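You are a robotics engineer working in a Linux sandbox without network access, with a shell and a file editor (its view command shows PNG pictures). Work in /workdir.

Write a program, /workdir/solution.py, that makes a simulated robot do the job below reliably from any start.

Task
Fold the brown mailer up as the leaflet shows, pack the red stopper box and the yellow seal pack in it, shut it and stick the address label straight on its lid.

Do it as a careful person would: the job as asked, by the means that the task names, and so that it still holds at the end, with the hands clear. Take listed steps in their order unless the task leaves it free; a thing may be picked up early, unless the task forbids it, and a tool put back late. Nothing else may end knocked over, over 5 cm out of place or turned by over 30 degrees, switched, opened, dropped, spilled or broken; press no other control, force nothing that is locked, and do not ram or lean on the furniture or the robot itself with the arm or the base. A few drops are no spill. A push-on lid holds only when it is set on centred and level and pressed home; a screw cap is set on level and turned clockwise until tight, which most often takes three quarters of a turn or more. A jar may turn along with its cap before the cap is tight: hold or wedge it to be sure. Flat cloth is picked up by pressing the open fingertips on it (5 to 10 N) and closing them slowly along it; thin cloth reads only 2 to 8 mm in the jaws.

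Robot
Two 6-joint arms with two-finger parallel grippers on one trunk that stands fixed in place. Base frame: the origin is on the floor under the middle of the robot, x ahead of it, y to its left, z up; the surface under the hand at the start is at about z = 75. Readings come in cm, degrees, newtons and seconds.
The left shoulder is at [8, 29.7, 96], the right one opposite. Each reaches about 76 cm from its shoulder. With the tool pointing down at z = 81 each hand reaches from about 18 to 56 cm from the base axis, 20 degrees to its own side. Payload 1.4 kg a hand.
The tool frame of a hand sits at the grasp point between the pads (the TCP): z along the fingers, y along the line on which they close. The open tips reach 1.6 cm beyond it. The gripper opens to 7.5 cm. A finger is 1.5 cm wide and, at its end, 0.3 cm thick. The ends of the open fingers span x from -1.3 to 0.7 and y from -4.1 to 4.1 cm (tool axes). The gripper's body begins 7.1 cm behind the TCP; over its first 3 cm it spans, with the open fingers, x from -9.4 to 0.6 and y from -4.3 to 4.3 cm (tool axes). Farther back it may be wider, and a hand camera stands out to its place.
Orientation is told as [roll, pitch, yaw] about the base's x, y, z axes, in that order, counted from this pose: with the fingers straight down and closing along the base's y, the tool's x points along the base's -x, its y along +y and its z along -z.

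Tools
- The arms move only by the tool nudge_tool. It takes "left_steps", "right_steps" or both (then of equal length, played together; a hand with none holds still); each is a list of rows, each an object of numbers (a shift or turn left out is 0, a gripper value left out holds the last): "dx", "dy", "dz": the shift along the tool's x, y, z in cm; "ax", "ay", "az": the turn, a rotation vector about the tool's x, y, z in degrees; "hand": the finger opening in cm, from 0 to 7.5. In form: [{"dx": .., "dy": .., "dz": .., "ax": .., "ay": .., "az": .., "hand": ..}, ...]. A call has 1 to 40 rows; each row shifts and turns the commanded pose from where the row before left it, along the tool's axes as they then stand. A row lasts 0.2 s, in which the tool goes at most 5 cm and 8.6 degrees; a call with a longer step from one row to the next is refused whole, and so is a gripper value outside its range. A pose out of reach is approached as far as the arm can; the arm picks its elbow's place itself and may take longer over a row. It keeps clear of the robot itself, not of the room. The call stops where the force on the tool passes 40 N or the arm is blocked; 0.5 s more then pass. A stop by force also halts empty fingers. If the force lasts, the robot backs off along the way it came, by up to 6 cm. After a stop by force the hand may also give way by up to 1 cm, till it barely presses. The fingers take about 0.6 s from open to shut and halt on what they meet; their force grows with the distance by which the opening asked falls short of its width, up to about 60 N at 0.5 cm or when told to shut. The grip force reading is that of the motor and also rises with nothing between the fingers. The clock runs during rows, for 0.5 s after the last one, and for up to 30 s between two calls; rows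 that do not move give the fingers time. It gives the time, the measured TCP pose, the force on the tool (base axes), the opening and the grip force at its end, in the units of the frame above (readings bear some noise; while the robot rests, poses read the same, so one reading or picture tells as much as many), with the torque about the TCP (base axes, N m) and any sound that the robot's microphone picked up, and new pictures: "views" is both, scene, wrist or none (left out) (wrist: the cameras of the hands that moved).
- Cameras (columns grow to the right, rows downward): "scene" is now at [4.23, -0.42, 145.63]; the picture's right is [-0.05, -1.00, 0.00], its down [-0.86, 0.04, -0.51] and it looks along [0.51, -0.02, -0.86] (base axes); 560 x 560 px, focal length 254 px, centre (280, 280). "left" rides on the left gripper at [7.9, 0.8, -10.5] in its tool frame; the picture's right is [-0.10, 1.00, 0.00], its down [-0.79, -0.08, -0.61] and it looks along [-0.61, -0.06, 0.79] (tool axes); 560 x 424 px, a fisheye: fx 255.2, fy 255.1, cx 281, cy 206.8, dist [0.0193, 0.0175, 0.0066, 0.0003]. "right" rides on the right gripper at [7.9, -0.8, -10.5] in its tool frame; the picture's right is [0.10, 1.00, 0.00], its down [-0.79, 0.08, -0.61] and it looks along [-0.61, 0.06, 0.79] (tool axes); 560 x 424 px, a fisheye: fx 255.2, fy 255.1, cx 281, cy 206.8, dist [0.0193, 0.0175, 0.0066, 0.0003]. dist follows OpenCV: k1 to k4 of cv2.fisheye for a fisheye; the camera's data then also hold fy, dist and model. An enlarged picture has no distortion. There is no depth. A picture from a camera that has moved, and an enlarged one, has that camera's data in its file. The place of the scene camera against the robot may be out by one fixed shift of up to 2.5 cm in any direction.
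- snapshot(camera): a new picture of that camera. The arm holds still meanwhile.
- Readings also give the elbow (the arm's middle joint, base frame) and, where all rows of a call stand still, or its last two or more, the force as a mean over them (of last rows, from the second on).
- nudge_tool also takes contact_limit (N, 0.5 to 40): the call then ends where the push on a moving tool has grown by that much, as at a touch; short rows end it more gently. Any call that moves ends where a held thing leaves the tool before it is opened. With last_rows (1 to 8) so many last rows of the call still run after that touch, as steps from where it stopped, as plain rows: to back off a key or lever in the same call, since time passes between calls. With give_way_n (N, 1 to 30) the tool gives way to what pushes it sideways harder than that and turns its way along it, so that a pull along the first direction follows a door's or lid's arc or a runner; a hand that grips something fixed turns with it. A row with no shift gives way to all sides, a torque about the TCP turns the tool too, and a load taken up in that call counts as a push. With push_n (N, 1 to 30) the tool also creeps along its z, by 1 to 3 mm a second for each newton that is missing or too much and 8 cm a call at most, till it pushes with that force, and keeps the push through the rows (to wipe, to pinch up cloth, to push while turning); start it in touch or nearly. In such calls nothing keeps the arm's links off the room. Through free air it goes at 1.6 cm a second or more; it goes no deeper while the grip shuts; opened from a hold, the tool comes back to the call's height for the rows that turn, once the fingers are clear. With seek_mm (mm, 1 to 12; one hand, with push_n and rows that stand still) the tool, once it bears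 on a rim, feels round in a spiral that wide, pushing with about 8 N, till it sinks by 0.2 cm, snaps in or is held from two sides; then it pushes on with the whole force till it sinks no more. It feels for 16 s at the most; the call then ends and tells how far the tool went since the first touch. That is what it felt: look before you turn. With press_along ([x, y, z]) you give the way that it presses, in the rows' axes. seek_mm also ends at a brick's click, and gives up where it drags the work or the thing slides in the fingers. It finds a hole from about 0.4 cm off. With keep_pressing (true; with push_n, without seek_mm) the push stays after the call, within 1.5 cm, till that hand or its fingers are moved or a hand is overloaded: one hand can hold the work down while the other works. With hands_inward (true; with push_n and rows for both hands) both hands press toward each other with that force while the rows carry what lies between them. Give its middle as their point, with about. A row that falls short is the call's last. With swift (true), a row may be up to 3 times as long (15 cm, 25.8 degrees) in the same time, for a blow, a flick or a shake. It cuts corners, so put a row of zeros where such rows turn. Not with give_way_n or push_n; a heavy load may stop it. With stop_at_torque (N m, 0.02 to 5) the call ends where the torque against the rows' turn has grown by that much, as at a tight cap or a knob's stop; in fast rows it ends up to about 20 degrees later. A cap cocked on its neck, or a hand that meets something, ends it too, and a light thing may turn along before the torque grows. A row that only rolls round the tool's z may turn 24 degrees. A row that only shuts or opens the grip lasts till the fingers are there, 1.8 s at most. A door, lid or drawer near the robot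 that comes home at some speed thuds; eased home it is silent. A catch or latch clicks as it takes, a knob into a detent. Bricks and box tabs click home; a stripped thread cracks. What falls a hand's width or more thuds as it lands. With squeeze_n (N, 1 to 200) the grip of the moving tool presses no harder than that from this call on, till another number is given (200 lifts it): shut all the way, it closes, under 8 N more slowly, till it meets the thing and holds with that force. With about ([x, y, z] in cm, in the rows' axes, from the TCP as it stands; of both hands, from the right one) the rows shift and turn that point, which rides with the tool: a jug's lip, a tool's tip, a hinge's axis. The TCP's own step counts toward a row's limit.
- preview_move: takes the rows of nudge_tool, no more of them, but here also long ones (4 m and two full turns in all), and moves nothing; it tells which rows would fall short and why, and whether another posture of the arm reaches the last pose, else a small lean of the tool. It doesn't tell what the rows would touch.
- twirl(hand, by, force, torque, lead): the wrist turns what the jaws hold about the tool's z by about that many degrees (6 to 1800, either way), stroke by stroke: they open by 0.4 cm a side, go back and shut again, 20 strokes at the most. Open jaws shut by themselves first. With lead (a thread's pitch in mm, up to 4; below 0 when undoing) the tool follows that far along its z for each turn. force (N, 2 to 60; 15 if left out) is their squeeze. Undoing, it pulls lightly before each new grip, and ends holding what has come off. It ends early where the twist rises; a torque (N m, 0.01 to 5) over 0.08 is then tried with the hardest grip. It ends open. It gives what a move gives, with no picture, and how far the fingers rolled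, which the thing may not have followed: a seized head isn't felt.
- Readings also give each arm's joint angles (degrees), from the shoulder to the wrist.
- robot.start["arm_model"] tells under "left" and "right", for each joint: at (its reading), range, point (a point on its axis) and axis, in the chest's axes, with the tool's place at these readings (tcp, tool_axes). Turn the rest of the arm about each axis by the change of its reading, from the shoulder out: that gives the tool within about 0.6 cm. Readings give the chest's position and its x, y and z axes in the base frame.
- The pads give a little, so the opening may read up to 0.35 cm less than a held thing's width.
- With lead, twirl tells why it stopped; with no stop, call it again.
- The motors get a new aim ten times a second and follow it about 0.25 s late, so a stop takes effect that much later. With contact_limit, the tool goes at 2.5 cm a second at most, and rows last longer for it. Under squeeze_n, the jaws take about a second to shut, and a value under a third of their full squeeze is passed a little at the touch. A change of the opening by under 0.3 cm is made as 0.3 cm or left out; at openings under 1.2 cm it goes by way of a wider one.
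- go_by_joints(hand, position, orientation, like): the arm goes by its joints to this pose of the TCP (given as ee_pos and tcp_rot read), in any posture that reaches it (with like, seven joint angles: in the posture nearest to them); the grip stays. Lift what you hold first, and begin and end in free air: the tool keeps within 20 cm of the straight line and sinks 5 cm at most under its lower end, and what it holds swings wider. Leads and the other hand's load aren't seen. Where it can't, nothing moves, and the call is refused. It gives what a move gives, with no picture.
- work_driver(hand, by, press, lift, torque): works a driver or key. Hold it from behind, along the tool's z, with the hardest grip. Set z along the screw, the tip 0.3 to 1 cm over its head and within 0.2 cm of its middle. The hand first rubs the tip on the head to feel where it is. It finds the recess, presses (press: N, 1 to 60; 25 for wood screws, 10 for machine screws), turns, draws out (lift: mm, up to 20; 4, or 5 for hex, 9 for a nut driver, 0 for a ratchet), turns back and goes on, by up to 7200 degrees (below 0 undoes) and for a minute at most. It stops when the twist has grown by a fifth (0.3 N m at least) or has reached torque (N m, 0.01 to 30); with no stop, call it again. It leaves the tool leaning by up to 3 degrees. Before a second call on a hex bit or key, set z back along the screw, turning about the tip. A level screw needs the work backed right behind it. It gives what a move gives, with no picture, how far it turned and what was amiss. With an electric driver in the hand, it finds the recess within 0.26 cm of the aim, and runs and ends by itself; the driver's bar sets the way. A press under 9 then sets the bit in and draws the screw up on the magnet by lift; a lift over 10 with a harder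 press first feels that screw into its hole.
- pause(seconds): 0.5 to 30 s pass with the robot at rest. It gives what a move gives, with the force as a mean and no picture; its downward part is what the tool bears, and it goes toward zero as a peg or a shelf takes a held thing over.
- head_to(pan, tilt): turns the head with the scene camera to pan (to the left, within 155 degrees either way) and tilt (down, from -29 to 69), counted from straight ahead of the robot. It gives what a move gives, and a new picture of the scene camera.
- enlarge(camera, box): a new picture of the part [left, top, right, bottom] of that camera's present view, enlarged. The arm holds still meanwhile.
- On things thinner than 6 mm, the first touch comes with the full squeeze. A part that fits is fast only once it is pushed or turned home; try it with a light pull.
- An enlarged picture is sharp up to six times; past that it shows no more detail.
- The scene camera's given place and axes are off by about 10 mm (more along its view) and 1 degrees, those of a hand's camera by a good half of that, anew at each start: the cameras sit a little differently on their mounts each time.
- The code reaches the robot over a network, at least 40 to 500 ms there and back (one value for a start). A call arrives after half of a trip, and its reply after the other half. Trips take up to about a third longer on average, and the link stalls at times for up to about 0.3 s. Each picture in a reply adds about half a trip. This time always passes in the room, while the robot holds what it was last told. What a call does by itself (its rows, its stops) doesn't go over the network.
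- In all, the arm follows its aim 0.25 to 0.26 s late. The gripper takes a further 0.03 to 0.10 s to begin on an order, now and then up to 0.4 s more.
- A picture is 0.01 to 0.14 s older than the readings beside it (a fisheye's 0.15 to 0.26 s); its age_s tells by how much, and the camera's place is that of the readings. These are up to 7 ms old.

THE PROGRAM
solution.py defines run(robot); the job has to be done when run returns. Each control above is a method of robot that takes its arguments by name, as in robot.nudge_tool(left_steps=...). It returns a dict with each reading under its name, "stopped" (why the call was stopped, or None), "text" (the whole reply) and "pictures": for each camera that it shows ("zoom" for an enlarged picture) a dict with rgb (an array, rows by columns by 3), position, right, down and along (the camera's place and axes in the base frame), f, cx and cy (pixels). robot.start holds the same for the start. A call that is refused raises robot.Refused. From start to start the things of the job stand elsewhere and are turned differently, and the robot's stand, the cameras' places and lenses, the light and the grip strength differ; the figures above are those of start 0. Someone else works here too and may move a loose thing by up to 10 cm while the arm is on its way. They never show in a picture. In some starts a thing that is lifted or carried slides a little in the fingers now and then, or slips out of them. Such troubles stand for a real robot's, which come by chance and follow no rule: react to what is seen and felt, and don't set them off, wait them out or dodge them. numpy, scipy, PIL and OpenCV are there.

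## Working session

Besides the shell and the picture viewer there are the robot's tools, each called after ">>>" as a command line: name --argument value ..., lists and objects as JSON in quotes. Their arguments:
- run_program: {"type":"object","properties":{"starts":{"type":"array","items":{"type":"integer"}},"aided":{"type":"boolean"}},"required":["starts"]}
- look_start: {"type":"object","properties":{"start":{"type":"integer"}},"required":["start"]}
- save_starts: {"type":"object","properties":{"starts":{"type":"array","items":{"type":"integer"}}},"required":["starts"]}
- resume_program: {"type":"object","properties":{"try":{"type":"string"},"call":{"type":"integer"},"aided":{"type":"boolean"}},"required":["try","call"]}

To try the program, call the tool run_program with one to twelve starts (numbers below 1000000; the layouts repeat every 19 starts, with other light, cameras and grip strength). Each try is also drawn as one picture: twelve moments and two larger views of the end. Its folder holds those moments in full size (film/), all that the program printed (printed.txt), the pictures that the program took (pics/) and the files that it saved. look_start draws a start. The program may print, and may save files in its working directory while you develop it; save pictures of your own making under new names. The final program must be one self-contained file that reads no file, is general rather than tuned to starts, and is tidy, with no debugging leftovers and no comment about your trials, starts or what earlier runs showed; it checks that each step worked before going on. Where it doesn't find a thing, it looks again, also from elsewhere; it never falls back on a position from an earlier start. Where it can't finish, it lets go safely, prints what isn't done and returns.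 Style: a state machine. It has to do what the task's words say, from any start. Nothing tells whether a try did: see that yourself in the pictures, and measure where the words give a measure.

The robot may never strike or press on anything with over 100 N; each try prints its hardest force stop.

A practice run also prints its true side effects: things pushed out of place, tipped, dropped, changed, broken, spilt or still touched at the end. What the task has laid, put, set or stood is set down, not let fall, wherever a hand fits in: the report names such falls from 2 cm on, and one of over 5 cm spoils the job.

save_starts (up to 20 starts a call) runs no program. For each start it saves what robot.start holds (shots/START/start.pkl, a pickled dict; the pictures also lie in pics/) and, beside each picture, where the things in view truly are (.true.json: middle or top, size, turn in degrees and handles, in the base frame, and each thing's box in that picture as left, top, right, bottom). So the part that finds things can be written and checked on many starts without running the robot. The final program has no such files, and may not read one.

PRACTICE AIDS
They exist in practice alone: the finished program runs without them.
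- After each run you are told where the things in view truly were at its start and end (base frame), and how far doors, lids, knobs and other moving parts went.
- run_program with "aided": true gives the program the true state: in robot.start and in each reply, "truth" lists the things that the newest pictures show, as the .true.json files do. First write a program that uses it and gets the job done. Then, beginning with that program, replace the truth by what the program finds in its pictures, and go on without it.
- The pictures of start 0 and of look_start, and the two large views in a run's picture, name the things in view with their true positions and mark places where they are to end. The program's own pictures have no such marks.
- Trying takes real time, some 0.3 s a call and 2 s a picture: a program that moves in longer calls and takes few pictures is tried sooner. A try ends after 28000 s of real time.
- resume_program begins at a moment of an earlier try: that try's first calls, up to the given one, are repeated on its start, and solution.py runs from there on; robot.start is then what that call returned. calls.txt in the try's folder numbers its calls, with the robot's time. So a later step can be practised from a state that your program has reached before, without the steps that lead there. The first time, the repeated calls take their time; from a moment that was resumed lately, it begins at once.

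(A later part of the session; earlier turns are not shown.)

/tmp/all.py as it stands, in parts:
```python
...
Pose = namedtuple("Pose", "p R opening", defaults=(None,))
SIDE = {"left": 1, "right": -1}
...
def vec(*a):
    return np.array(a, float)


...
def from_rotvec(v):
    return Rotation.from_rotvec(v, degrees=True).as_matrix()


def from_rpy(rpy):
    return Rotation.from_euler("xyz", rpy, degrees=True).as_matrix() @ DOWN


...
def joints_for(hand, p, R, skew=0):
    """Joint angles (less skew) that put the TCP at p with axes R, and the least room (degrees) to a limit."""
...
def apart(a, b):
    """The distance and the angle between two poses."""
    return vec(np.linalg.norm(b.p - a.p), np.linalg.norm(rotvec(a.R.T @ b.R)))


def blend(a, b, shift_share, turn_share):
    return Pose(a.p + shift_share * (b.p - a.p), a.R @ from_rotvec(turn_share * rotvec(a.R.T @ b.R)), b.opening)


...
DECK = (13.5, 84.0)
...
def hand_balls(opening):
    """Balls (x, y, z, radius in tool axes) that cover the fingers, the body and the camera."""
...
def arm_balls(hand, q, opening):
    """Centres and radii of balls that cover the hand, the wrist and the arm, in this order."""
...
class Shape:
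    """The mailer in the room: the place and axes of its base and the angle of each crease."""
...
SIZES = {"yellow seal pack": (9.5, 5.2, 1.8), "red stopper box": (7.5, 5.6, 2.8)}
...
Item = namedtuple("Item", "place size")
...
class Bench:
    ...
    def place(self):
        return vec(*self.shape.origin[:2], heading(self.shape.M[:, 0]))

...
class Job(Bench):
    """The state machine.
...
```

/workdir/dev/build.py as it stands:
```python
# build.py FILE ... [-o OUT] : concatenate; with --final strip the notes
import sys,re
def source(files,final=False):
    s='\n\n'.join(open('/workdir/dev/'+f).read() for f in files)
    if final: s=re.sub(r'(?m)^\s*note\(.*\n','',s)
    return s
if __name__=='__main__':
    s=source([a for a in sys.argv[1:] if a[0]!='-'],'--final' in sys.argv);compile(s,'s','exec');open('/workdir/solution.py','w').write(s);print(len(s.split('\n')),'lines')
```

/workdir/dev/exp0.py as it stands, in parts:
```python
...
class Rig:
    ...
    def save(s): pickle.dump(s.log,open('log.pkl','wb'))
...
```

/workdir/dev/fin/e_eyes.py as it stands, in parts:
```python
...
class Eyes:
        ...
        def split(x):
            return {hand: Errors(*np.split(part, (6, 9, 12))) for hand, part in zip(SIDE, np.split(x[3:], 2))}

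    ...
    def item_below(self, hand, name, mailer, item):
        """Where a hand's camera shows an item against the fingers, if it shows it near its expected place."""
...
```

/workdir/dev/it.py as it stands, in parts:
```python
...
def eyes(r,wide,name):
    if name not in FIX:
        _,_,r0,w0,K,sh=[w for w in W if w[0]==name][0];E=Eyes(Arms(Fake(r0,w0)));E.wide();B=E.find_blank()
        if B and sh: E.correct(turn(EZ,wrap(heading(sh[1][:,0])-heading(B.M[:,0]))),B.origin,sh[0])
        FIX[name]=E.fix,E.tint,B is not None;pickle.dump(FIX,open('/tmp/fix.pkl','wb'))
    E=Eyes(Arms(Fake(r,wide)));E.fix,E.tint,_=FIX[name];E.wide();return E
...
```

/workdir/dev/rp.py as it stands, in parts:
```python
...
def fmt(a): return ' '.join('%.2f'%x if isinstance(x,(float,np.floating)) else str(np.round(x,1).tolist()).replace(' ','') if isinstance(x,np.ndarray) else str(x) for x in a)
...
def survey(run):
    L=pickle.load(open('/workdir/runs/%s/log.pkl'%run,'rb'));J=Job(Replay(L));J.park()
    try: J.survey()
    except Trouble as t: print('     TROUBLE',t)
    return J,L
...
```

```bash
cd /workdir/dev; cat guard.py | head -60; cat > /tmp/d5.py <<'E'
import sys;ARG=sys.argv[1:];sys.argv=sys.argv[:1]
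exec(open('/workdir/dev/rp.py').read().split("if __name__")[0])
np.set_printoptions(suppress=True,precision=1,linewidth=200)
run=ARG[0];W=[int(a) for a in ARG[1:]]
L=pickle.load(open('/workdir/runs/%s/log.pkl'%run,'rb'));S=pickle.load(open('/workdir/runs/%s/states.pkl'%run,'rb'))
def parts(h,q,o):
    c,r=arm_balls(h,q,o);m,size=c[:-6],r[:-6];dx,dz=m[:,0]-DECK[0],m[:,2]-DECK[1]
    deck=np.hypot(np.maximum(dx,0),np.maximum(dz,0))+np.minimum(np.maximum(dx,dz),0)-size
    fixed=np.vstack([c[-6:],vec(6,30*SIDE[h],88)]);arm=cdist(m[:-6],fixed).min(1)-size[:-6]-3.7
    i=deck.argmin();return 'deck %.1f at %s ball %d arm %.1f'%(deck.min()-2.5,m[i],i-len(m),arm.min()-1)
for a in W:
  c0=max(c for c in S if c<a);told={h:Pose(*p) for h,p in S[c0][1]['told'].items()}
  for c in range(c0,a):
    n,k,r=L[c]
    if n!='nudge_tool':continue
    for h in SIDE:
        for i,w in enumerate(k.get(h+'_steps',[])):
            p=told[h];told[h]=Pose(p.p+p.R@vec(w['dx'],w['dy'],w['dz']),p.R@from_rotvec(vec(w['ax'],w['ay'],w['az'])))
            if c+1==a: q=joints_for(h,*told[h][:2])[0];print(c+1,h[0],i+1,told[h].p,q,w.get('hand'),parts(h,q,w.get('hand',r[h+'_opening'])))
        if c+1==a and h+'_steps' in k:
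            p,R=vec(*r[h+'_ee_pos']),from_rpy(r[h+'_tcp_rot']);q=joints_for(h,p,R)[0];print('   end',p,q,parts(h,q,r[h+'_opening']),r[h+'_ft_force'])
    if r['stopped']: told={h:Pose(vec(*r[h+'_ee_pos']),from_rpy(r[h+'_tcp_rot'])) for h in SIDE}
E
python /tmp/d5.py 042_start386 52; python /tmp/d5.py 042_start393 107 108 334 | tail -32
```

```text
from fitg import parts,segd
from core import *
def feats(h,poses):
    A=parts(h,poses);n=len(poses);F={};s=SIDE[h]
    rep=lambda *a:np.tile(vec(*a),(n,1))
    B=dict(trunk=(rep(0,0,20),rep(0,0,140)),base=(rep(6,30*s,86),rep(6,30*s,96)),upper=A['upper'])
    t=np.linspace(0,1,5)[:,None,None]
    for a in A:
        if a=='upper': continue
        g=a.rstrip('12')
        def put(b,d): F[g,b]=np.minimum(F.get((g,b),1e9),d)
        for b in B:
            if not (a=='fore' and b=='upper'): put(b,segd(*A[a],*B[b]))
        p=A[a][0]+t*(A[a][1]-A[a][0]);dx=p[...,0]-13.5;dz=p[...,2]-84
        put('deck',(np.hypot(np.maximum(dx,0),np.maximum(dz,0))+np.minimum(np.maximum(dx,dz),0)).min(0))
    return F
if __name__=='__main__':
    import pickle,re,collections
    ok=[];bad=[]
    for W,r in pickle.load(open('../runs/016_start9/prev.pkl','rb')):
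        ms=re.findall(r'(left|right) hand would fall short: row (\d+)[^(]*\(row \d+: ([^;]*);',r)
        n=len(W['left']);first=min([int(m[1]) for m in ms]+[n+1])
        ok+=W['left'][max(7,first-6):first-1]
        if ms and 'body' in ms[0][2] and first>8: bad.append(W['left'][first-1])
    Fo,Fb=feats('left',ok),feats('left',bad)
    lo={k:np.percentile(Fo[k],.3) for k in Fo};m=np.array([Fb[k]-lo[k] for k in Fo]);K=list(Fo);c=collections.Counter(m.argmin(0))
    for i,n in c.most_common(): print(K[i],n,'least ok %.1f'%lo[K[i]],np.round(np.percentile(m[i][m.argmin(0)==i],[0,25,50,75,100]),1))
    un=np.where(m.min(0)>2.5)[0];print(len(un))
    for i in un[:14]: print(np.round(bad[i][0]),np.round(to_rpy(bad[i][1])),np.round(joints_for('left',*bad[i])[0]))
LIM={('f','deck'):4.3,('b','deck'):6.3,('cam','deck'):4.5,('w','deck'):4.8,('link','deck'):7,('fore','deck'):9,('motor','deck'):7,('cam','base'):8,('f','base'):9.3,('b','base'):9.3,('w','base'):9.3,('link','base'):10,('cam','upper'):6.2,('f','upper'):8,('w','upper'):8,('b','upper'):8,('motor','upper'):9.5,('link','upper'):9.2}
def body_room(h,p,R):
    F=feats(h,[(p,R)]);k=min(LIM,key=lambda k:F[k][0]-LIM[k]);return F[k][0]-LIM[k],k
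RAD=dict(upper=3.5,fore=3.5,link=3.8,motor=3,cam=2.3,f=1,w=1,b=1.3)
def arm_room(L,R,ol=7.5,orr=7.5):
    A,B=parts('left',[L],ol),parts('right',[R],orr);ka,kb=list(A),list(B)
    a=np.array([A[k][:,0] for k in ka]);b=np.array([B[k][:,0] for k in kb]);i,j=np.meshgrid(range(len(ka)),range(len(kb)),indexing='ij');i,j=i.ravel(),j.ravel()
    r=np.array([RAD[k.rstrip('12')] for k in ka]);d=segd(a[i,0],a[i,1],b[j,0],b[j,1])-r[i]-r[j];m=d.argmin();return d[m],(ka[i[m]],kb[j[m]])
52 l 1 [22.8 38.9 98.6] [-23.3 -10.4 112.3  77.4  87.3 -31.5] 7.5 deck 13.1 at [22.2 35.  97.5] ball -54 arm 6.2
52 l 2 [23.5 37.7 97.2] [-20.6 -10.4 115.4  74.3  85.1 -34.9] 7.5 deck 12.2 at [22.5 33.9 96.2] ball -54 arm 6.6
52 l 3 [24.1 36.5 95.7] [-17.9 -10.3 118.5  71.2  82.8 -38.4] 7.5 deck 11.2 at [22.7 32.8 94.9] ball -54 arm 6.8
52 l 4 [24.5 35.2 94.3] [-15.2 -10.3 121.6  68.1  80.6 -41.8] 7.5 deck 10.3 at [22.7 31.6 93.6] ball -54 arm 7.2
52 l 5 [24.8 33.9 92.9] [-12.5 -10.2 124.8  65.   78.3 -45.3] 7.5 deck 9.3 at [22.7 30.4 92.3] ball -54 arm 7.2
52 l 6 [24.9 32.5 91.6] [ -9.8 -10.2 127.9  61.9  76.1 -48.8] 7.5 deck 8.4 at [22.5 29.3 91. ] ball -54 arm 7.4
52 l 7 [24.9 31.  90.2] [ -7.1 -10.1 131.   58.8  73.8 -52.2] 7.5 deck 7.3 at [22.1 28.1 89.7] ball -54 arm 7.5
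52 l 8 [24.8 29.6 88.9] [ -4.4 -10.1 134.1  55.7  71.6 -55.7] 7.5 deck 6.3 at [21.7 27.  88.4] ball -54 arm 7.1
52 l 9 [24.5 28.2 87.7] [ -1.7 -10.  137.2  52.7  69.3 -59.2] 7.5 deck 5.3 at [21.1 25.9 87.2] ball -54 arm 6.6
52 l 10 [24.  26.8 86.5] [  1.   -9.9 140.2  49.6  67.1 -62.7] 7.5 deck 4.2 at [20.4 24.8 86. ] ball -54 arm 6.2
52 l 11 [23.4 25.4 85.3] [  3.7  -9.9 143.3  46.5  64.8 -66.1] 7.5 deck 3.2 at [19.6 23.8 84.9] ball -54 arm 5.9
52 l 12 [22.6 24.1 84.3] [  6.4  -9.8 146.4  43.4  62.6 -69.6] 7.5 deck 2.2 at [18.7 23.4 84.9] ball -52 arm 5.8
52 l 13 [21.7 22.9 83.2] [  9.1  -9.7 149.5  40.3  60.4 -73.1] 7.5 deck 1.2 at [17.7 22.6 83.8] ball -52 arm 5.7
52 l 14 [20.6 21.7 82.3] [ 11.8  -9.6 152.6  37.3  58.1 -76.6] 7.5 deck 0.1 at [16.6 21.8 82.8] ball -52 arm 5.6
   end [22.1 23.4 83.5] [  7.8  -9.6 148.6  41.   61.1 -72.3] deck 1.6 at [18.1 22.9 84. ] ball -52 arm 5.8 [-0.4, -0.5, -0.3]
107 r 1 [49.6 -3.2 79.3] [ 33.4  52.5  71.6  36.  103.   28.7] None deck 18.4 at [36.9 -3.6 86.4] ball -10 arm 19.3
107 r 2 [49.8 -3.2 79.4] [ 32.8  55.4  65.5  41.8 101.3  28.5] None deck 19.1 at [37.5 -3.6 87.2] ball -10 arm 19.7
107 r 3 [50.  -3.2 79.5] [32.1 58.8 58.4 48.  99.6 28.3] None deck 19.9 at [38.2 -3.6 87.9] ball -10 arm 20.0
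107 r 4 [50.3 -3.2 79.6] [31.4 62.8 50.2 54.7 97.9 28. ] None deck 20.6 at [38.8 -3.6 88.6] ball -10 arm 20.0
   end [50.4 -3.2 80.1] [31.6 61.5 51.6 53.6 98.5 27.7] deck 20.7 at [38.8 -3.6 88.9] ball -10 arm 20.2 [-7.0, -3.5, 0.2]
108 l 1 [25.3  7.8 84.8] [ 69.7  -2.4 156.6 -14.  118.8 -38.1] 7.5 deck 0.1 at [16.5  7.8 86.7] ball -31 arm 6.8
108 l 2 [25.6  7.8 83.9] [ 69.    0.4 157.4 -17.9 118.4 -38.7] 7.5 deck -0.3 at [16.3  6.2 86.3] ball -30 arm 6.6
108 l 3 [25.8  7.8 83. ] [ 68.4   3.4 158.  -21.8 118.  -39.2] 7.5 deck -0.7 at [16.1  4.6 85.8] ball -29 arm 6.3
108 l 4 [26.1  7.8 82.1] [ 67.8   6.5 158.5 -25.7 117.7 -39.8] 7.5 deck -1.0 at [16.   2.9 85.4] ball -28 arm 6.1
108 l 5 [26.3  7.8 81.2] [ 67.2   9.8 158.9 -29.6 117.3 -40.3] 7.5 deck -1.1 at [16.2  2.9 84.5] ball -28 arm 6.0
108 l 6 [26.6  7.8 80.3] [ 66.6  13.2 159.1 -33.5 116.9 -40.8] 7.5 deck -0.9 at [16.5  2.9 83.6] ball -28 arm 5.9
108 l 7 [27.4  7.8 80.3] [ 64.7  13.8 158.6 -34.4 115.6 -42.5] 7.5 deck -0.1 at [17.3  3.  83.6] ball -28 arm 6.1
108 l 8 [28.2  7.8 80.3] [ 62.8  14.5 158.  -35.1 114.3 -44.1] 7.5 deck 0.7 at [18.1  3.  83.6] ball -28 arm 6.3
108 l 9 [29.1  7.8 80.3] [ 61.   15.1 157.3 -35.7 113.1 -45.6] 7.5 deck 1.6 at [19.   3.  83.6] ball -28 arm 6.6
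108 l 10 [30.   7.9 80.4] [ 59.   15.6 156.3 -35.9 111.7 -47.2] 7.5 deck 2.5 at [19.9  3.  83.6] ball -28 arm 7.0
108 l 11 [31.   7.9 80.5] [ 57.   16.  155.3 -36.  110.4 -48.7] 7.5 deck 3.5 at [20.9  3.  83.7] ball -28 arm 7.3
   end [25.   8.  85.8] [ 70.1  -6.2 157.  -11.4 118.8 -37.6] deck 0.5 at [16.5  9.7 87.2] ball -32 arm 6.7 [0.4, -1.1, 0.9]
334 l 1 [23.7 38.9 80.8] [ -41.5    1.6  146.8   37.3   58.6 -101.9] 7.5 deck -1.4 at [16.6 50.5 86. ] ball -10 arm 8.2
334 l 2 [23.7 38.9 79.9] [ -41.5    3.6  147.7   34.5   58.6 -101.9] 7.5 deck -1.8 at [16.6 50.5 85.1] ball -10 arm 8.5
334 l 3 [23.7 38.9 79. ] [ -41.5    5.6  148.5   31.6   58.6 -101.9] 7.5 deck -2.0 at [16.6 50.5 84.2] ball -10 arm 8.5
334 l 4 [23.7 38.9 78.1] [ -41.5    7.8  149.2   28.8   58.6 -101.9] 7.5 deck -2.0 at [16.6 50.5 83.3] ball -10 arm 8.6
334 l 5 [23.7 38.9 77.2] [ -41.5   10.1  149.8   25.9   58.6 -101.9] 7.5 deck -2.0 at [16.6 50.5 82.4] ball -10 arm 8.7
   end [23.8 39.1 81.1] [ -41.6    1.3  146.3   38.    58.6 -102. ] deck -1.2 at [16.7 50.7 86.3] ball -10 arm 8.3 [0.8, -0.3, 0.1]
```

```bash
cd /workdir/dev; cat > /tmp/g1.py <<'E'
import sys;ARG=sys.argv[1:];sys.argv=sys.argv[:1]
exec(open('/workdir/dev/rp.py').read().split("if __name__")[0])
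np.set_printoptions(suppress=True,precision=1,linewidth=200)
ok=[];bad=[]
for W,r in pickle.load(open('../runs/016_start9/prev.pkl','rb')):
    ms=re.findall(r'(left|right) hand would fall short: row (\d+)[^(]*\(row \d+: ([^;]*);(?: short by ([\d.]+) cm and ([\d.]+))?',r)
    n=len(W['left']);first=min([int(m[1]) for m in ms]+[n+1])
    ok+=W['left'][max(7,first-6):first-1]
    if ms and 'body' in ms[0][2] and first>8:
        a,b=Pose(*W['left'][first-2]),Pose(*W['left'][first-1]);m=vec(ms[0][3] or 0,ms[0][4] or 0)
        bad.append(blend(a,b,*np.maximum(1-m/(apart(a,b)+1e-6),0))[:2])
print(len(ok),len(bad),r[-300:])
B=hand_balls(7.5);nf=len(B)-18
G={'tip':[i for i in range(nf) if B[i,2]>-1],'fmid':[i for i in range(nf) if -4<B[i,2]<-1],'fbase':[i for i in range(nf) if B[i,2]<-4],'body':range(nf,nf+12),'motor':range(nf+12,nf+14),'cam':range(nf+14,nf+18),'link':range(nf+18,nf+21),'fore':range(nf+21,nf+27)}
def F(p,R):
    c,r=arm_balls('left',joints_for('left',p,R)[0],7.5);m,size=c[:-6],r[:-6];dx,dz=m[:,0]-DECK[0],m[:,2]-DECK[1]
    deck=np.hypot(np.maximum(dx,0),np.maximum(dz,0))+np.minimum(np.maximum(dx,dz),0)-size-2.5
    fixed=np.vstack([c[-6:],vec(6,30,88)]);arm=cdist(m[:-6],fixed).min(1)-size[:-6]-4.7
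    return [deck[list(g)].min() for g in G.values()]+[arm.min()]
O=np.array([F(*x) for x in ok]);Bd=np.array([F(*x) for x in bad]);K=list(G)+['arm']
lo=np.percentile(O,.2,axis=0);m=Bd-lo
for i,k in enumerate(K): print(k,'ok',np.sort(O[:,i])[:6],'bad',np.sort(Bd[m.argmin(1)==i,i]))
E
python /tmp/g1.py; grep -n "stations" /workdir/runs/042_start393/log.txt; grep -v '^[0-9]*    \.' /workdir/runs/042_start393/log.txt | sed -n '/^9[0-9] ==/,/^108/p' | cut -c1-200
```

```text
2238 279 every row is in reach
tip ok [-0.7 -0.7 -0.6 -0.5 -0.4 -0.2] bad [-0.7  0.2  0.2  0.2  0.3  0.3  0.3  0.4  0.4  0.4  0.5  0.5  0.5  0.5  0.5  0.5  0.5  0.5  0.6  0.6  0.6  0.6  0.7  0.7  0.8  0.8  0.8  1.   1. ]
fmid ok [-0.   0.3  0.4  0.4  0.4  0.4] bad [-0.   0.3  0.3  0.4  0.4  0.5  0.5  0.6  0.6  0.6  0.6  0.7  0.7  0.7  0.7  0.7  0.7  0.7  0.8  0.8  0.8  0.8  0.8  0.8  0.8  0.8  0.8  0.8  0.9  0.9  0.9  0.9  0.9  0.9  0.9  0.9  0.9  1.   1.
  1.   1.   1.   1.   1.   1.   1.   1.1  1.1  1.1  1.1  1.1  1.1  1.1  1.1  1.1  1.1  1.1  1.1  1.2  1.2  1.2  1.2  1.3  1.3  1.3  1.3  1.3  1.3  1.4  1.4  1.4  1.7  3.3]
fbase ok [-0.4 -0.   0.1  0.1  0.1  0.2] bad [-0.4 -0.   0.1  0.1  0.1  0.2  0.2  0.2  0.2  0.2  0.2  0.3  0.3  0.3  0.3  0.4  0.4  0.4  0.4  0.4  0.4  0.4  0.5  0.5  0.5  0.6  0.6  0.6  0.7  0.7  0.7  0.7  0.7  0.7  0.8  0.8  0.8  0.8  0.8
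  0.8  0.8  0.8  0.8  0.8  0.8  0.8  0.9  0.9  0.9  1.   1.   1.   1.   1.   1.   1.   1.   1.   1.1  1.1  1.1  1.1  1.2  1.2  1.3  1.3  1.4  1.7  1.7  1.7  1.9  2.3]
body ok [-0.3 -0.1  0.3  0.4  0.4  0.4] bad [-0.3  0.   0.4  0.4  0.4  0.6  0.8  1.6  3.1]
motor ok [-0.2  0.   0.1  0.2  0.6  0.6] bad [-0.2  0.   0.1  0.4  0.6]
cam ok [-2.5 -2.4 -2.2 -2.1 -2.1 -2. ] bad [-2.5 -2.4 -2.3 -2.  -1.9 -1.9 -1.7 -1.5 -1.4 -1.4 -1.4 -1.3 -1.3 -1.  -1.  -1.  -0.9 -0.9 -0.7 -0.7 -0.7 -0.6 -0.6 -0.6 -0.5 -0.5 -0.5 -0.4 -0.4 -0.3 -0.3 -0.2 -0.   0.1  0.1  0.2  0.2  0.3  0.3
  0.7]
link ok [-0.9 -0.6 -0.5 -0.3 -0.2 -0.2] bad [-0.2 -0.1  0.1  0.1  0.1  0.2  0.3]
fore ok [3.3 4.1 4.9 5.  5.3 5.4] bad [2.9 4.8 5.1 5.1 5.3 5.9]
arm ok [-2.6 -2.4 -2.3 -2.1 -1.9 -1.8] bad [-2.7 -2.1 -1.8 -1.7 -1.4 -1.4 -1.3 -1.2 -1.1 -1.  -1.  -1.  -0.8 -0.8 -0.8 -0.8 -0.8 -0.7 -0.6 -0.6 -0.5 -0.4 -0.4 -0.3 -0.3 -0.3 -0.2 -0.2 -0.1 -0.1 -0.   0.1  0.1  0.1  0.1  0.3  0.6  0.7]
30:25 stations [31.0,5.0,-10.0] [39.0,6.0,0.0] [37.0,3.0,5.0] [43.0,7.0,0.0] [38.0,5.0,5.0] [41.0,7.0,-5.0]
92 == fold_back_ears 4 t 201.30
95   T M [30.4,5.0,75.1] -11.0 0; Lbear 84
95   look 0.79 [30.4,5.2,-11.0] left back ear 84 right back ear 93
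95 == raise_front_wall 1 t 209.10
96   look 0.79 [30.4,5.2,-11.0] front wall 3
97 item yellow seal pack [23.9,37.9,-60.0] 1.80 0.88
98 item red stopper box [44.2,38.9,-26.6] 2.80 0.86
100   T Rbear 92
100   look 0.78 [30.4,5.1,-11.0]
105   T M [38.6,5.5,75.2] 0.0 0; Rbear 91; bwall -1; lid 1
105   look 0.83 [38.5,5.6,0.5]
108   !! left hand out of reach, approached as far as the arm can row 1 (row 1: the arm would meet the robot's body; short by 0.9 cm and 0.0 degrees)
```

```bash
cd /workdir/dev; cat > /tmp/b1.py <<'E'
import sys;ARG=sys.argv[1:];sys.argv=sys.argv[:1]
exec(open('/workdir/dev/rp.py').read().split("if __name__")[0])
from PIL import Image
SHOW=()
Job.plan=lambda s:None
for run in ARG:
    J,L=survey(run);A=J.arms;i0=A.robot.i;S=pickle.load(open('/workdir/runs/%s/states.pkl'%run,'rb'))
    logs=[l.split() for l in open('/workdir/runs/%s/log.txt'%run) if ' below ' in l]
    TR={}
    for c,(n,a,r) in enumerate(L):
        for t in r.get('truth',[]):
            if t['name'] in SIZES and n=='enlarge': TR[t['name']]=vec(*t['centre'][:2],t['yaw'])
        if c==i0-1: print(run,'scene err',*[fmt([(J.items[k].place-TR[k])[:2]]) for k in SIZES],fmt([(J.place[:2]-[t for t in L[20][2].get('truth',[]) + L[4][2].get('truth',[])+ L[3][2].get('truth',[]) if t['name']=='brown mailer'][0]['centre'][:2])]))
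        if c<i0 or n!='snapshot': continue
        l=[l for l in logs if int(l[0])==c+1][0];name=' '.join(l[2:5]);old=l[-2:]
        d=S[max(k for k in S if k<=c)][1];mailer=Shape(*d['shape'])
        A.now.update(r);A.call=lambda *a,**k:r;got=[]
        def note(*a):
            if a[0]=='below': got.append(a)
        J.eyes.item_below(a['camera'],name,mailer,Item(TR[name].copy(),SIZES[name]))
        print('    ',c+1,name[:3],fmt([TR[name]]),'off',fmt(got[0][3:]),'old',*old,flush=True)
E
(python /tmp/b1.py 042_start381 042_start382 042_start387 042_start389 043_start390 > /tmp/o1 2>&1 &  python /tmp/b1.py 042_start390 042_start391 042_start393 042_start397 > /tmp/o2 2>&1; wait); cat /tmp/o1 /tmp/o2
```

```text
042_start381 scene err [-0.2,0.1] [-0.2,-0.1] [-0.1,0.0]
     235 yel [56.3,44.5,173.0] off [0.1,-0.1,-2.1] 0.81 old [-0.1,1.2,0.0] 0.76
     258 red [39.3,44.2,102.0] off [0.6,0.1,-1.1] 0.89 old [-2.5,-0.1,-0.6] 0.89
042_start382 scene err [0.1,-0.5] [0.2,-0.3] [-0.2,-0.1]
     32 yel [39.1,32.8,-15.0] off [-0.2,0.1,0.0] 0.90 old [-0.2,1.1,0.0] 0.85
     86 red [23.8,29.3,-47.0] off [-0.4,0.1,-2.1] 0.87 old [-1.6,0.6,-1.6] 0.87
     121 red [23.8,29.3,-47.0] off [-0.3,0.3,-0.5] 0.88 old [-1.4,0.8,-1.6] 0.87
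     286 yel [38.4,35.9,11.0] off [-0.2,0.1,-1.0] 0.91 old [0.3,1.5,0.9] 0.82
     305 red [51.0,33.3,10.0] off [0.0,0.0,-2.5] 0.89 old [0.5,1.1,-0.6] 0.78
042_start387 scene err [-0.3,-0.2] [-0.1,-0.2] [-0.1,0.0]
     32 red [31.4,26.4,-50.0] off [-0.6,-0.0,0.0] 0.83 old [-0.8,0.1,1.6] 0.75
     118 yel [64.3,23.7,73.0] off [-0.1,0.2,-0.5] 0.83 old [-0.4,-0.1,-0.6] 0.75
     259 yel [64.1,25.3,28.0] off [-0.0,-0.0,35.8] -0.50 old [-0.0,-0.0,39.7] -0.50
     280 yel [64.1,25.3,28.0] off [-6.0,-3.6,20.1] -0.27 old [-6.6,-2.2,82.5] -0.13
     300 red [51.0,33.6,3.0] off [-0.5,0.3,-0.5] 0.87 old [-0.6,-0.1,1.2] 0.73
042_start389 scene err [-0.2,0.1] [-0.3,-0.1] [-0.2,0.1]
     31 red [49.5,30.2,166.0] off [0.2,-0.1,0.6] 0.87 old [-0.1,0.3,-2.2] 0.88
     235 yel [71.4,25.8,138.0] off [0.0,0.3,-0.5] 0.89 old [0.2,-0.2,0.0] 0.88
     256 yel [66.7,26.3,176.0] off [-0.1,0.2,0.6] 0.92 old [0.4,0.0,0.0] 0.91
     277 red [51.8,33.4,-175.0] off [-0.0,-0.1,-0.0] 0.88 old [0.4,0.5,0.0] 0.88
043_start390 scene err [-0.4,-0.0] [-0.4,0.1] [-0.1,0.3]
     30 yel [43.4,25.2,5.0] off [-0.4,0.1,0.0] 0.90 old [0.0,0.2,0.0] 0.88
     45 red [47.5,13.5,151.0] off [0.3,0.2,0.6] 0.87 old [0.3,0.1,0.0] 0.84
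     265 yel [56.5,29.2,-41.0] off [-0.4,-0.2,1.0] 0.92 old [-0.1,-0.0,0.0] 0.88
     288 red [65.5,23.3,173.0] off [4.4,-2.8,83.6] 0.15 old [-4.6,2.6,77.5] 0.20
     300 red [56.1,26.6,174.0] off [0.4,0.0,1.0] 0.88 old [-0.1,-0.0,-0.9] 0.83
042_start390 scene err [-0.4,-0.0] [-0.3,0.1] [-0.2,0.3]
     30 yel [43.4,25.2,5.0] off [-0.3,0.2,0.0] 0.90 old [0.0,0.2,0.0] 0.88
     45 red [47.5,13.5,151.0] off [0.2,0.1,0.6] 0.87 old [0.2,0.1,0.0] 0.83
     264 yel [56.4,29.2,-41.0] off [-0.3,-0.1,1.0] 0.92 old [0.1,-0.1,-0.9] 0.89
     285 red [65.5,23.2,174.0] off [0.1,0.0,-1.5] 0.87 old [-3.7,0.5,3.8] 0.72
     295 red [65.5,23.2,174.0] off [0.2,0.0,-1.5] 0.87 old [-3.5,0.1,-1.9] 0.70
     311 red [66.4,21.8,-170.0] off [0.2,0.1,-0.6] 0.86 old [-3.2,0.5,-10.0] 0.65
     327 red [67.0,21.1,-160.0] off [0.0,0.0,43.8] -0.50 old [-0.0,-0.0,43.8] -0.50
042_start391 scene err [-0.2,-0.3] [-0.2,-0.1] [0.1,-0.2]
     31 yel [51.8,33.5,13.0] off [0.2,0.1,0.4] 0.91 old [1.4,0.8,-0.6] 0.84
     254 yel [50.4,34.2,-34.0] off [0.1,0.3,-0.1] 0.91 old [0.6,1.6,-1.6] 0.85
     279 red [69.1,27.1,-125.0] off [-1.8,-8.6,71.9] -0.37 old [-1.4,3.2,13.8] -0.46
     291 red [69.1,27.1,-125.0] off [-2.2,-7.9,74.4] -0.12 old [0.7,5.4,5.6] -0.47
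     309 red [68.3,25.8,177.0] off [-0.9,-0.0,-1.1] 0.89 old [1.9,0.3,-0.6] 0.74
     325 red [68.3,25.8,177.0] off [-0.2,-0.0,0.5] 0.88 old [1.3,0.3,-2.2] 0.85
042_start393 scene err [-0.3,-0.6] [-0.4,-0.3] [-0.0,-0.1]
     33 red [43.3,37.6,179.0] off [0.5,-0.1,1.0] 0.88 old [0.5,0.4,0.0] 0.88
     332 yel [24.1,38.3,120.0] off [0.7,0.4,0.0] 0.88 old [-0.8,0.4,0.0] 0.89
042_start397 scene err [-0.2,0.1] [-0.3,-0.2] [-0.1,-0.0]
     32 yel [75.7,12.2,-44.0] off [0.5,0.0,1.5] 0.80 old [-0.1,-0.1,3.4] 0.82
     48 red [52.9,23.1,-177.0] off [0.1,-0.0,1.1] 0.88 old [0.0,0.2,0.9] 0.86
     269 yel [67.1,26.4,-19.0] off [0.0,-0.0,-0.1] 0.91 old [0.0,0.1,0.6] 0.89
     290 red [53.7,32.1,162.0] off [0.2,-0.1,2.1] 0.86 old [-0.1,0.2,-1.6] 0.83
```

```bash
cd /workdir/dev; python - <<'E'
import pickle,numpy as np
from PIL import Image
ims=[]
for run,c in (('042_start387',259),('042_start391',279),('043_start390',288),('042_start390',327)):
    L=pickle.load(open('/workdir/runs/%s/log.pkl'%run,'rb'));n,a,r=L[c-1];ims.append(r['pictures']['left']['rgb']);print(r['left_ee_pos'],r['left_tcp_rot'])
Image.fromarray(np.vstack([np.hstack(ims[:2]),np.hstack(ims[2:])])).save('/tmp/v.png')
E
for r in 042_start387:259 042_start391:279 ; do grep -v '^[0-9]*    \.' ../runs/${r%:*}/log.txt | grep -v "  T \|look" | grep -B4 -A14 "^${r#*:} below" | cut -c1-190; echo; done
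```

```text
[62.62, 24.78, 81.08] [1.6, -26.8, 33.4]
[67.85, 25.56, 81.83] [-2.9, -46.4, 44.7]
[65.02, 23.15, 81.81] [4.0, -28.2, -8.2]
[63.08, 20.92, 81.36] [5.6, -37.6, 27.3]
251 item yellow seal pack [63.4,25.8,23.4] 1.80 0.48
253 item yellow seal pack [63.4,25.2,24.1] 1.80 0.79
254 seat yellow seal pack [16.3,26.9,11.1,19.0]
254 route left 3 0
259 below yellow seal pack [63.4,25.2,24.1] [-0.0,-0.0,39.7] -0.50
259 TROUBLE the yellow seal pack is not under the hand
262 route left 3 0
263 == pack 2 t 554.50
264 route left 3 0
274 == pack 3 t 567.90
277 item yellow seal pack [63.5,25.5,25.0] 1.80 0.83
277 seat yellow seal pack [17.0,27.7,12.1,20.2]
277 route left 3 0
280 below yellow seal pack [63.5,25.5,25.0] [-6.6,-2.2,82.5] -0.13
283 route left 4 0
293 == pack 4 t 603.70
296 item yellow seal pack [44.1,4.1,6.6] 1.80 0.91
296 seat yellow seal pack [-3.8,5.8,-6.1,-0.7]
297 item red stopper box [50.5,33.5,3.4] 2.80 0.84

277 item red stopper box [68.6,26.7,57.5] 2.80 0.88
277 seat red stopper box [21.2,30.0,14.3,23.6]
277 aside red stopper box ('left', Grasp(lean=45, back=0, askew=-12, roll=0, end=0)) [68.6,26.7,57.5] [67.0,26.0,-3.8]
277 route left 3 0
279 below red stopper box [68.6,26.7,57.5] [-1.4,3.2,13.8] -0.46
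279 TROUBLE the red stopper box is not under the hand
282 route left 3 0
283 == pack 4 t 585.80
285 item yellow seal pack [43.8,4.8,0.0] 1.80 0.91
285 seat yellow seal pack [-4.2,5.4,-5.4,-0.1]
286 item red stopper box [68.6,26.7,57.5] 2.80 0.87
286 seat red stopper box [21.2,30.0,14.3,23.6]
286 aside red stopper box ('left', Grasp(lean=45, back=0, askew=-12, roll=0, end=0)) [68.6,26.7,57.5] [67.0,26.0,-3.8]
286 route left 3 0
291 below red stopper box [68.6,26.7,57.5] [0.7,5.4,5.6] -0.47
295 route left 3 0
303 == pack 5 t 620.10
305 item yellow seal pack [43.8,4.8,0.0] 1.80 0.91
305 seat yellow seal pack [-4.2,5.4,-5.4,-0.1]
```

View /tmp/v.png

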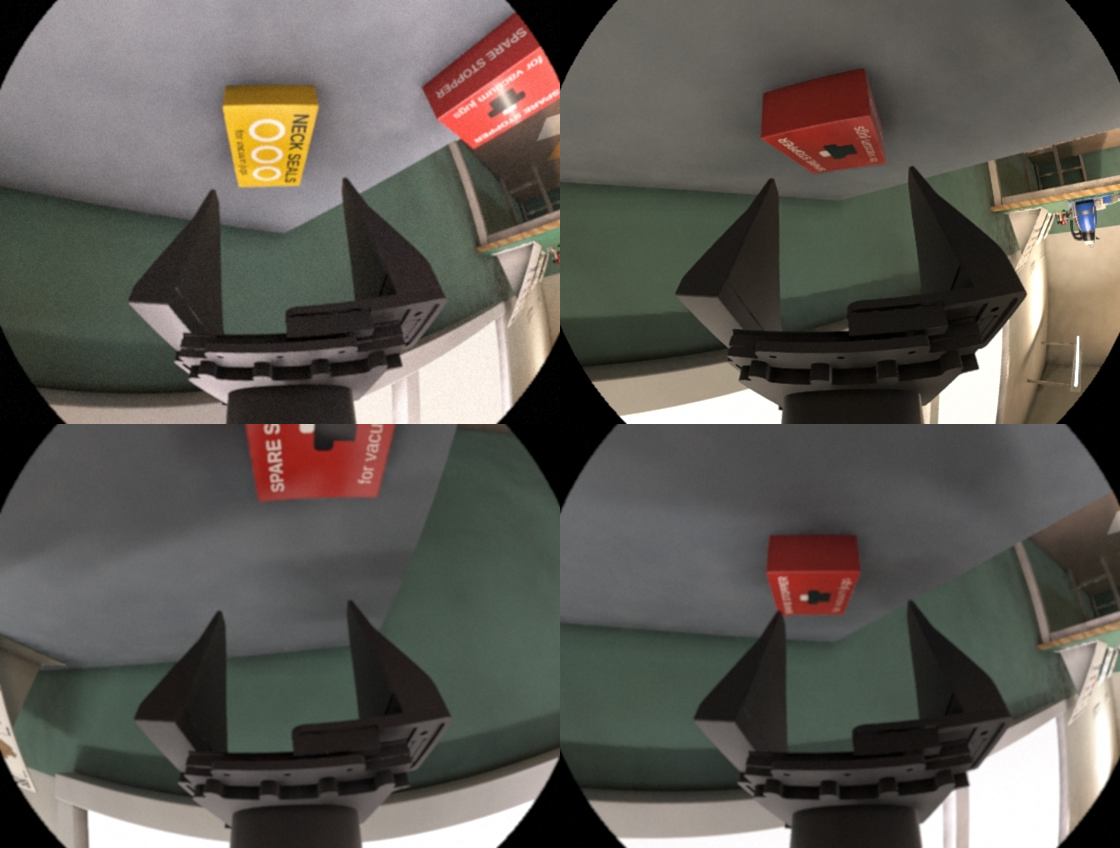

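```bash
cd /workdir/dev; sed -n 60,135p fin/b_shape.py
```

```text
    def project(self, points):
        local = (np.asarray(points, float) - self.position) @ self.axes
        if self.picture.get("model") != "fisheye":
            return local[..., :2] / local[..., 2:] * self.f + self.centre
        off_axis = np.linalg.norm(local[..., :2], axis=-1, keepdims=True) + 1e-9
        angle = np.arctan2(off_axis, local[..., 2:])
        angle *= np.polyval([*self.picture["dist"][::-1], 1], angle ** 2)
        return local[..., :2] / off_axis * angle * self.f + self.centre

    def sample(self, image, points):
        pixels = self.project(points).astype(np.float32)
        return cv2.remap(image, pixels[..., 0], pixels[..., 1], cv2.INTER_LINEAR, borderMode=cv2.BORDER_REPLICATE)

    def shows(self, points):
        """Which points lie in the picture and are not hidden by the arms."""
        pixels = self.project(points)
        inside = ((pixels > 4) & (pixels < np.array(self.light.shape[::-1]) - 5)).all(1)
        inside &= points[:, 0] > DECK[0] + 2.5 + (DECK[1] - points[:, 2]) / 7
        inside &= np.linalg.norm(pixels - self.centre, axis=1) < 1.05 * self.f if "dist" in self.picture else True
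        centres, radii = self.arms[0] - self.position, self.arms[1]
        rays = points - self.position
        far = np.linalg.norm(rays, axis=1, keepdims=True)
        depth = rays / far @ centres.T
        hidden = ((centres ** 2).sum(1) - depth ** 2 < radii ** 2) & (depth < far + 1) & (depth > radii + 3)
        return inside & ~hidden.any(1)


class Shape:
    """The mailer in the room: the place and axes of its base and the angle of each crease."""

    def __init__(self, origin, M, angles):
        self.origin, self.M, self.angles = origin, M, dict(angles)
        placed = placements(origin, M, angles)
        self.R = np.array([placed[name][0] for name in NAMES])
        self.t = np.array([placed[name][1] for name in NAMES])

    def bent(self, changes):
        return Shape(self.origin, self.M, {**self.angles, **changes})

    def first_hit(self, eye, points):
        """The first panel on the line of sight to each point (or -1), and how far before the point it lies."""
        start = np.einsum("kji,kj->ki", self.R, eye - self.t)[:, None]
        rays = (points - eye) @ self.R
        share = -start[..., 2] / np.where(np.abs(rays[..., 2]) < 1e-6, 1e-6, rays[..., 2])
        cells = np.clip((start[..., :2] + rays[..., :2] * share[..., None] + 40) * 10 + 0.5, 0, 799).astype(int)
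        hit = PANEL_MAP[cells[..., 0], cells[..., 1]] == np.arange(len(NAMES))[:, None]
        share = np.where(hit, share, 9)
        before = (1 - share.min(0)) * np.linalg.norm(points - eye, axis=1)
        return np.where(hit.any(0), share.argmin(0), -1), before

    def edges(self, view):
        """The rim points that the picture should show: panel, place, direction across, and if on the outline."""
        panel = RIM[0]
        points, along, out = (np.einsum("nij,nj->ni", self.R[panel], x) for x in RIM[1:])
        points, normal = points + self.t[panel], self.R[panel, :, 2]
        across = np.cross(points - view.position, along)
        size = np.linalg.norm(across, axis=1, keepdims=True)
        across *= np.where((across * out).sum(1, keepdims=True) < 0, -1, 1) / size
        next_to, cover = self.first_hit(view.position, points + across * 0.1)
        beside, gap = self.first_hit(view.position, points + across * 0.45)
        outline = beside < 0
        level = (np.abs((self.R[beside, :, 2] * normal).sum(1)) > 0.9) & (np.abs(gap) < 0.6)
        spread = size[:, 0] / np.linalg.norm(points - view.position, axis=1)
        keep = np.where(outline, next_to < 0, ~level & (cover < 0.5) & (gap < 0.5) & bool(self.angles))
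        keep &= (np.arange(len(points)) * 0.618 % 1 < spread) & view.shows(points)
        points = points + across * (outline * np.abs((across * normal).sum(1)) * CARD / 2)[:, None]
        return panel[keep], points[keep], across[keep], outline[keep]

    def levers(self, panel, points, creases):
        """How the points move with a shift (cm) and a turn (degrees) of the whole, and with each crease."""
        moves = [np.broadcast_to(axis, points.shape) for axis in np.eye(3)]
        moves += [np.radians(np.cross(axis, points - self.origin)) for axis in np.eye(3)]
        for name in creases:
            i, (_, point, axis, _) = NAMES.index(name), PANELS[name]
            rides = np.array([name in CHAINS[other] for other in NAMES])[panel, None]
            moves.append(rides * np.radians(np.cross(self.R[i] @ axis, points - self.R[i] @ point - self.t[i])))
```

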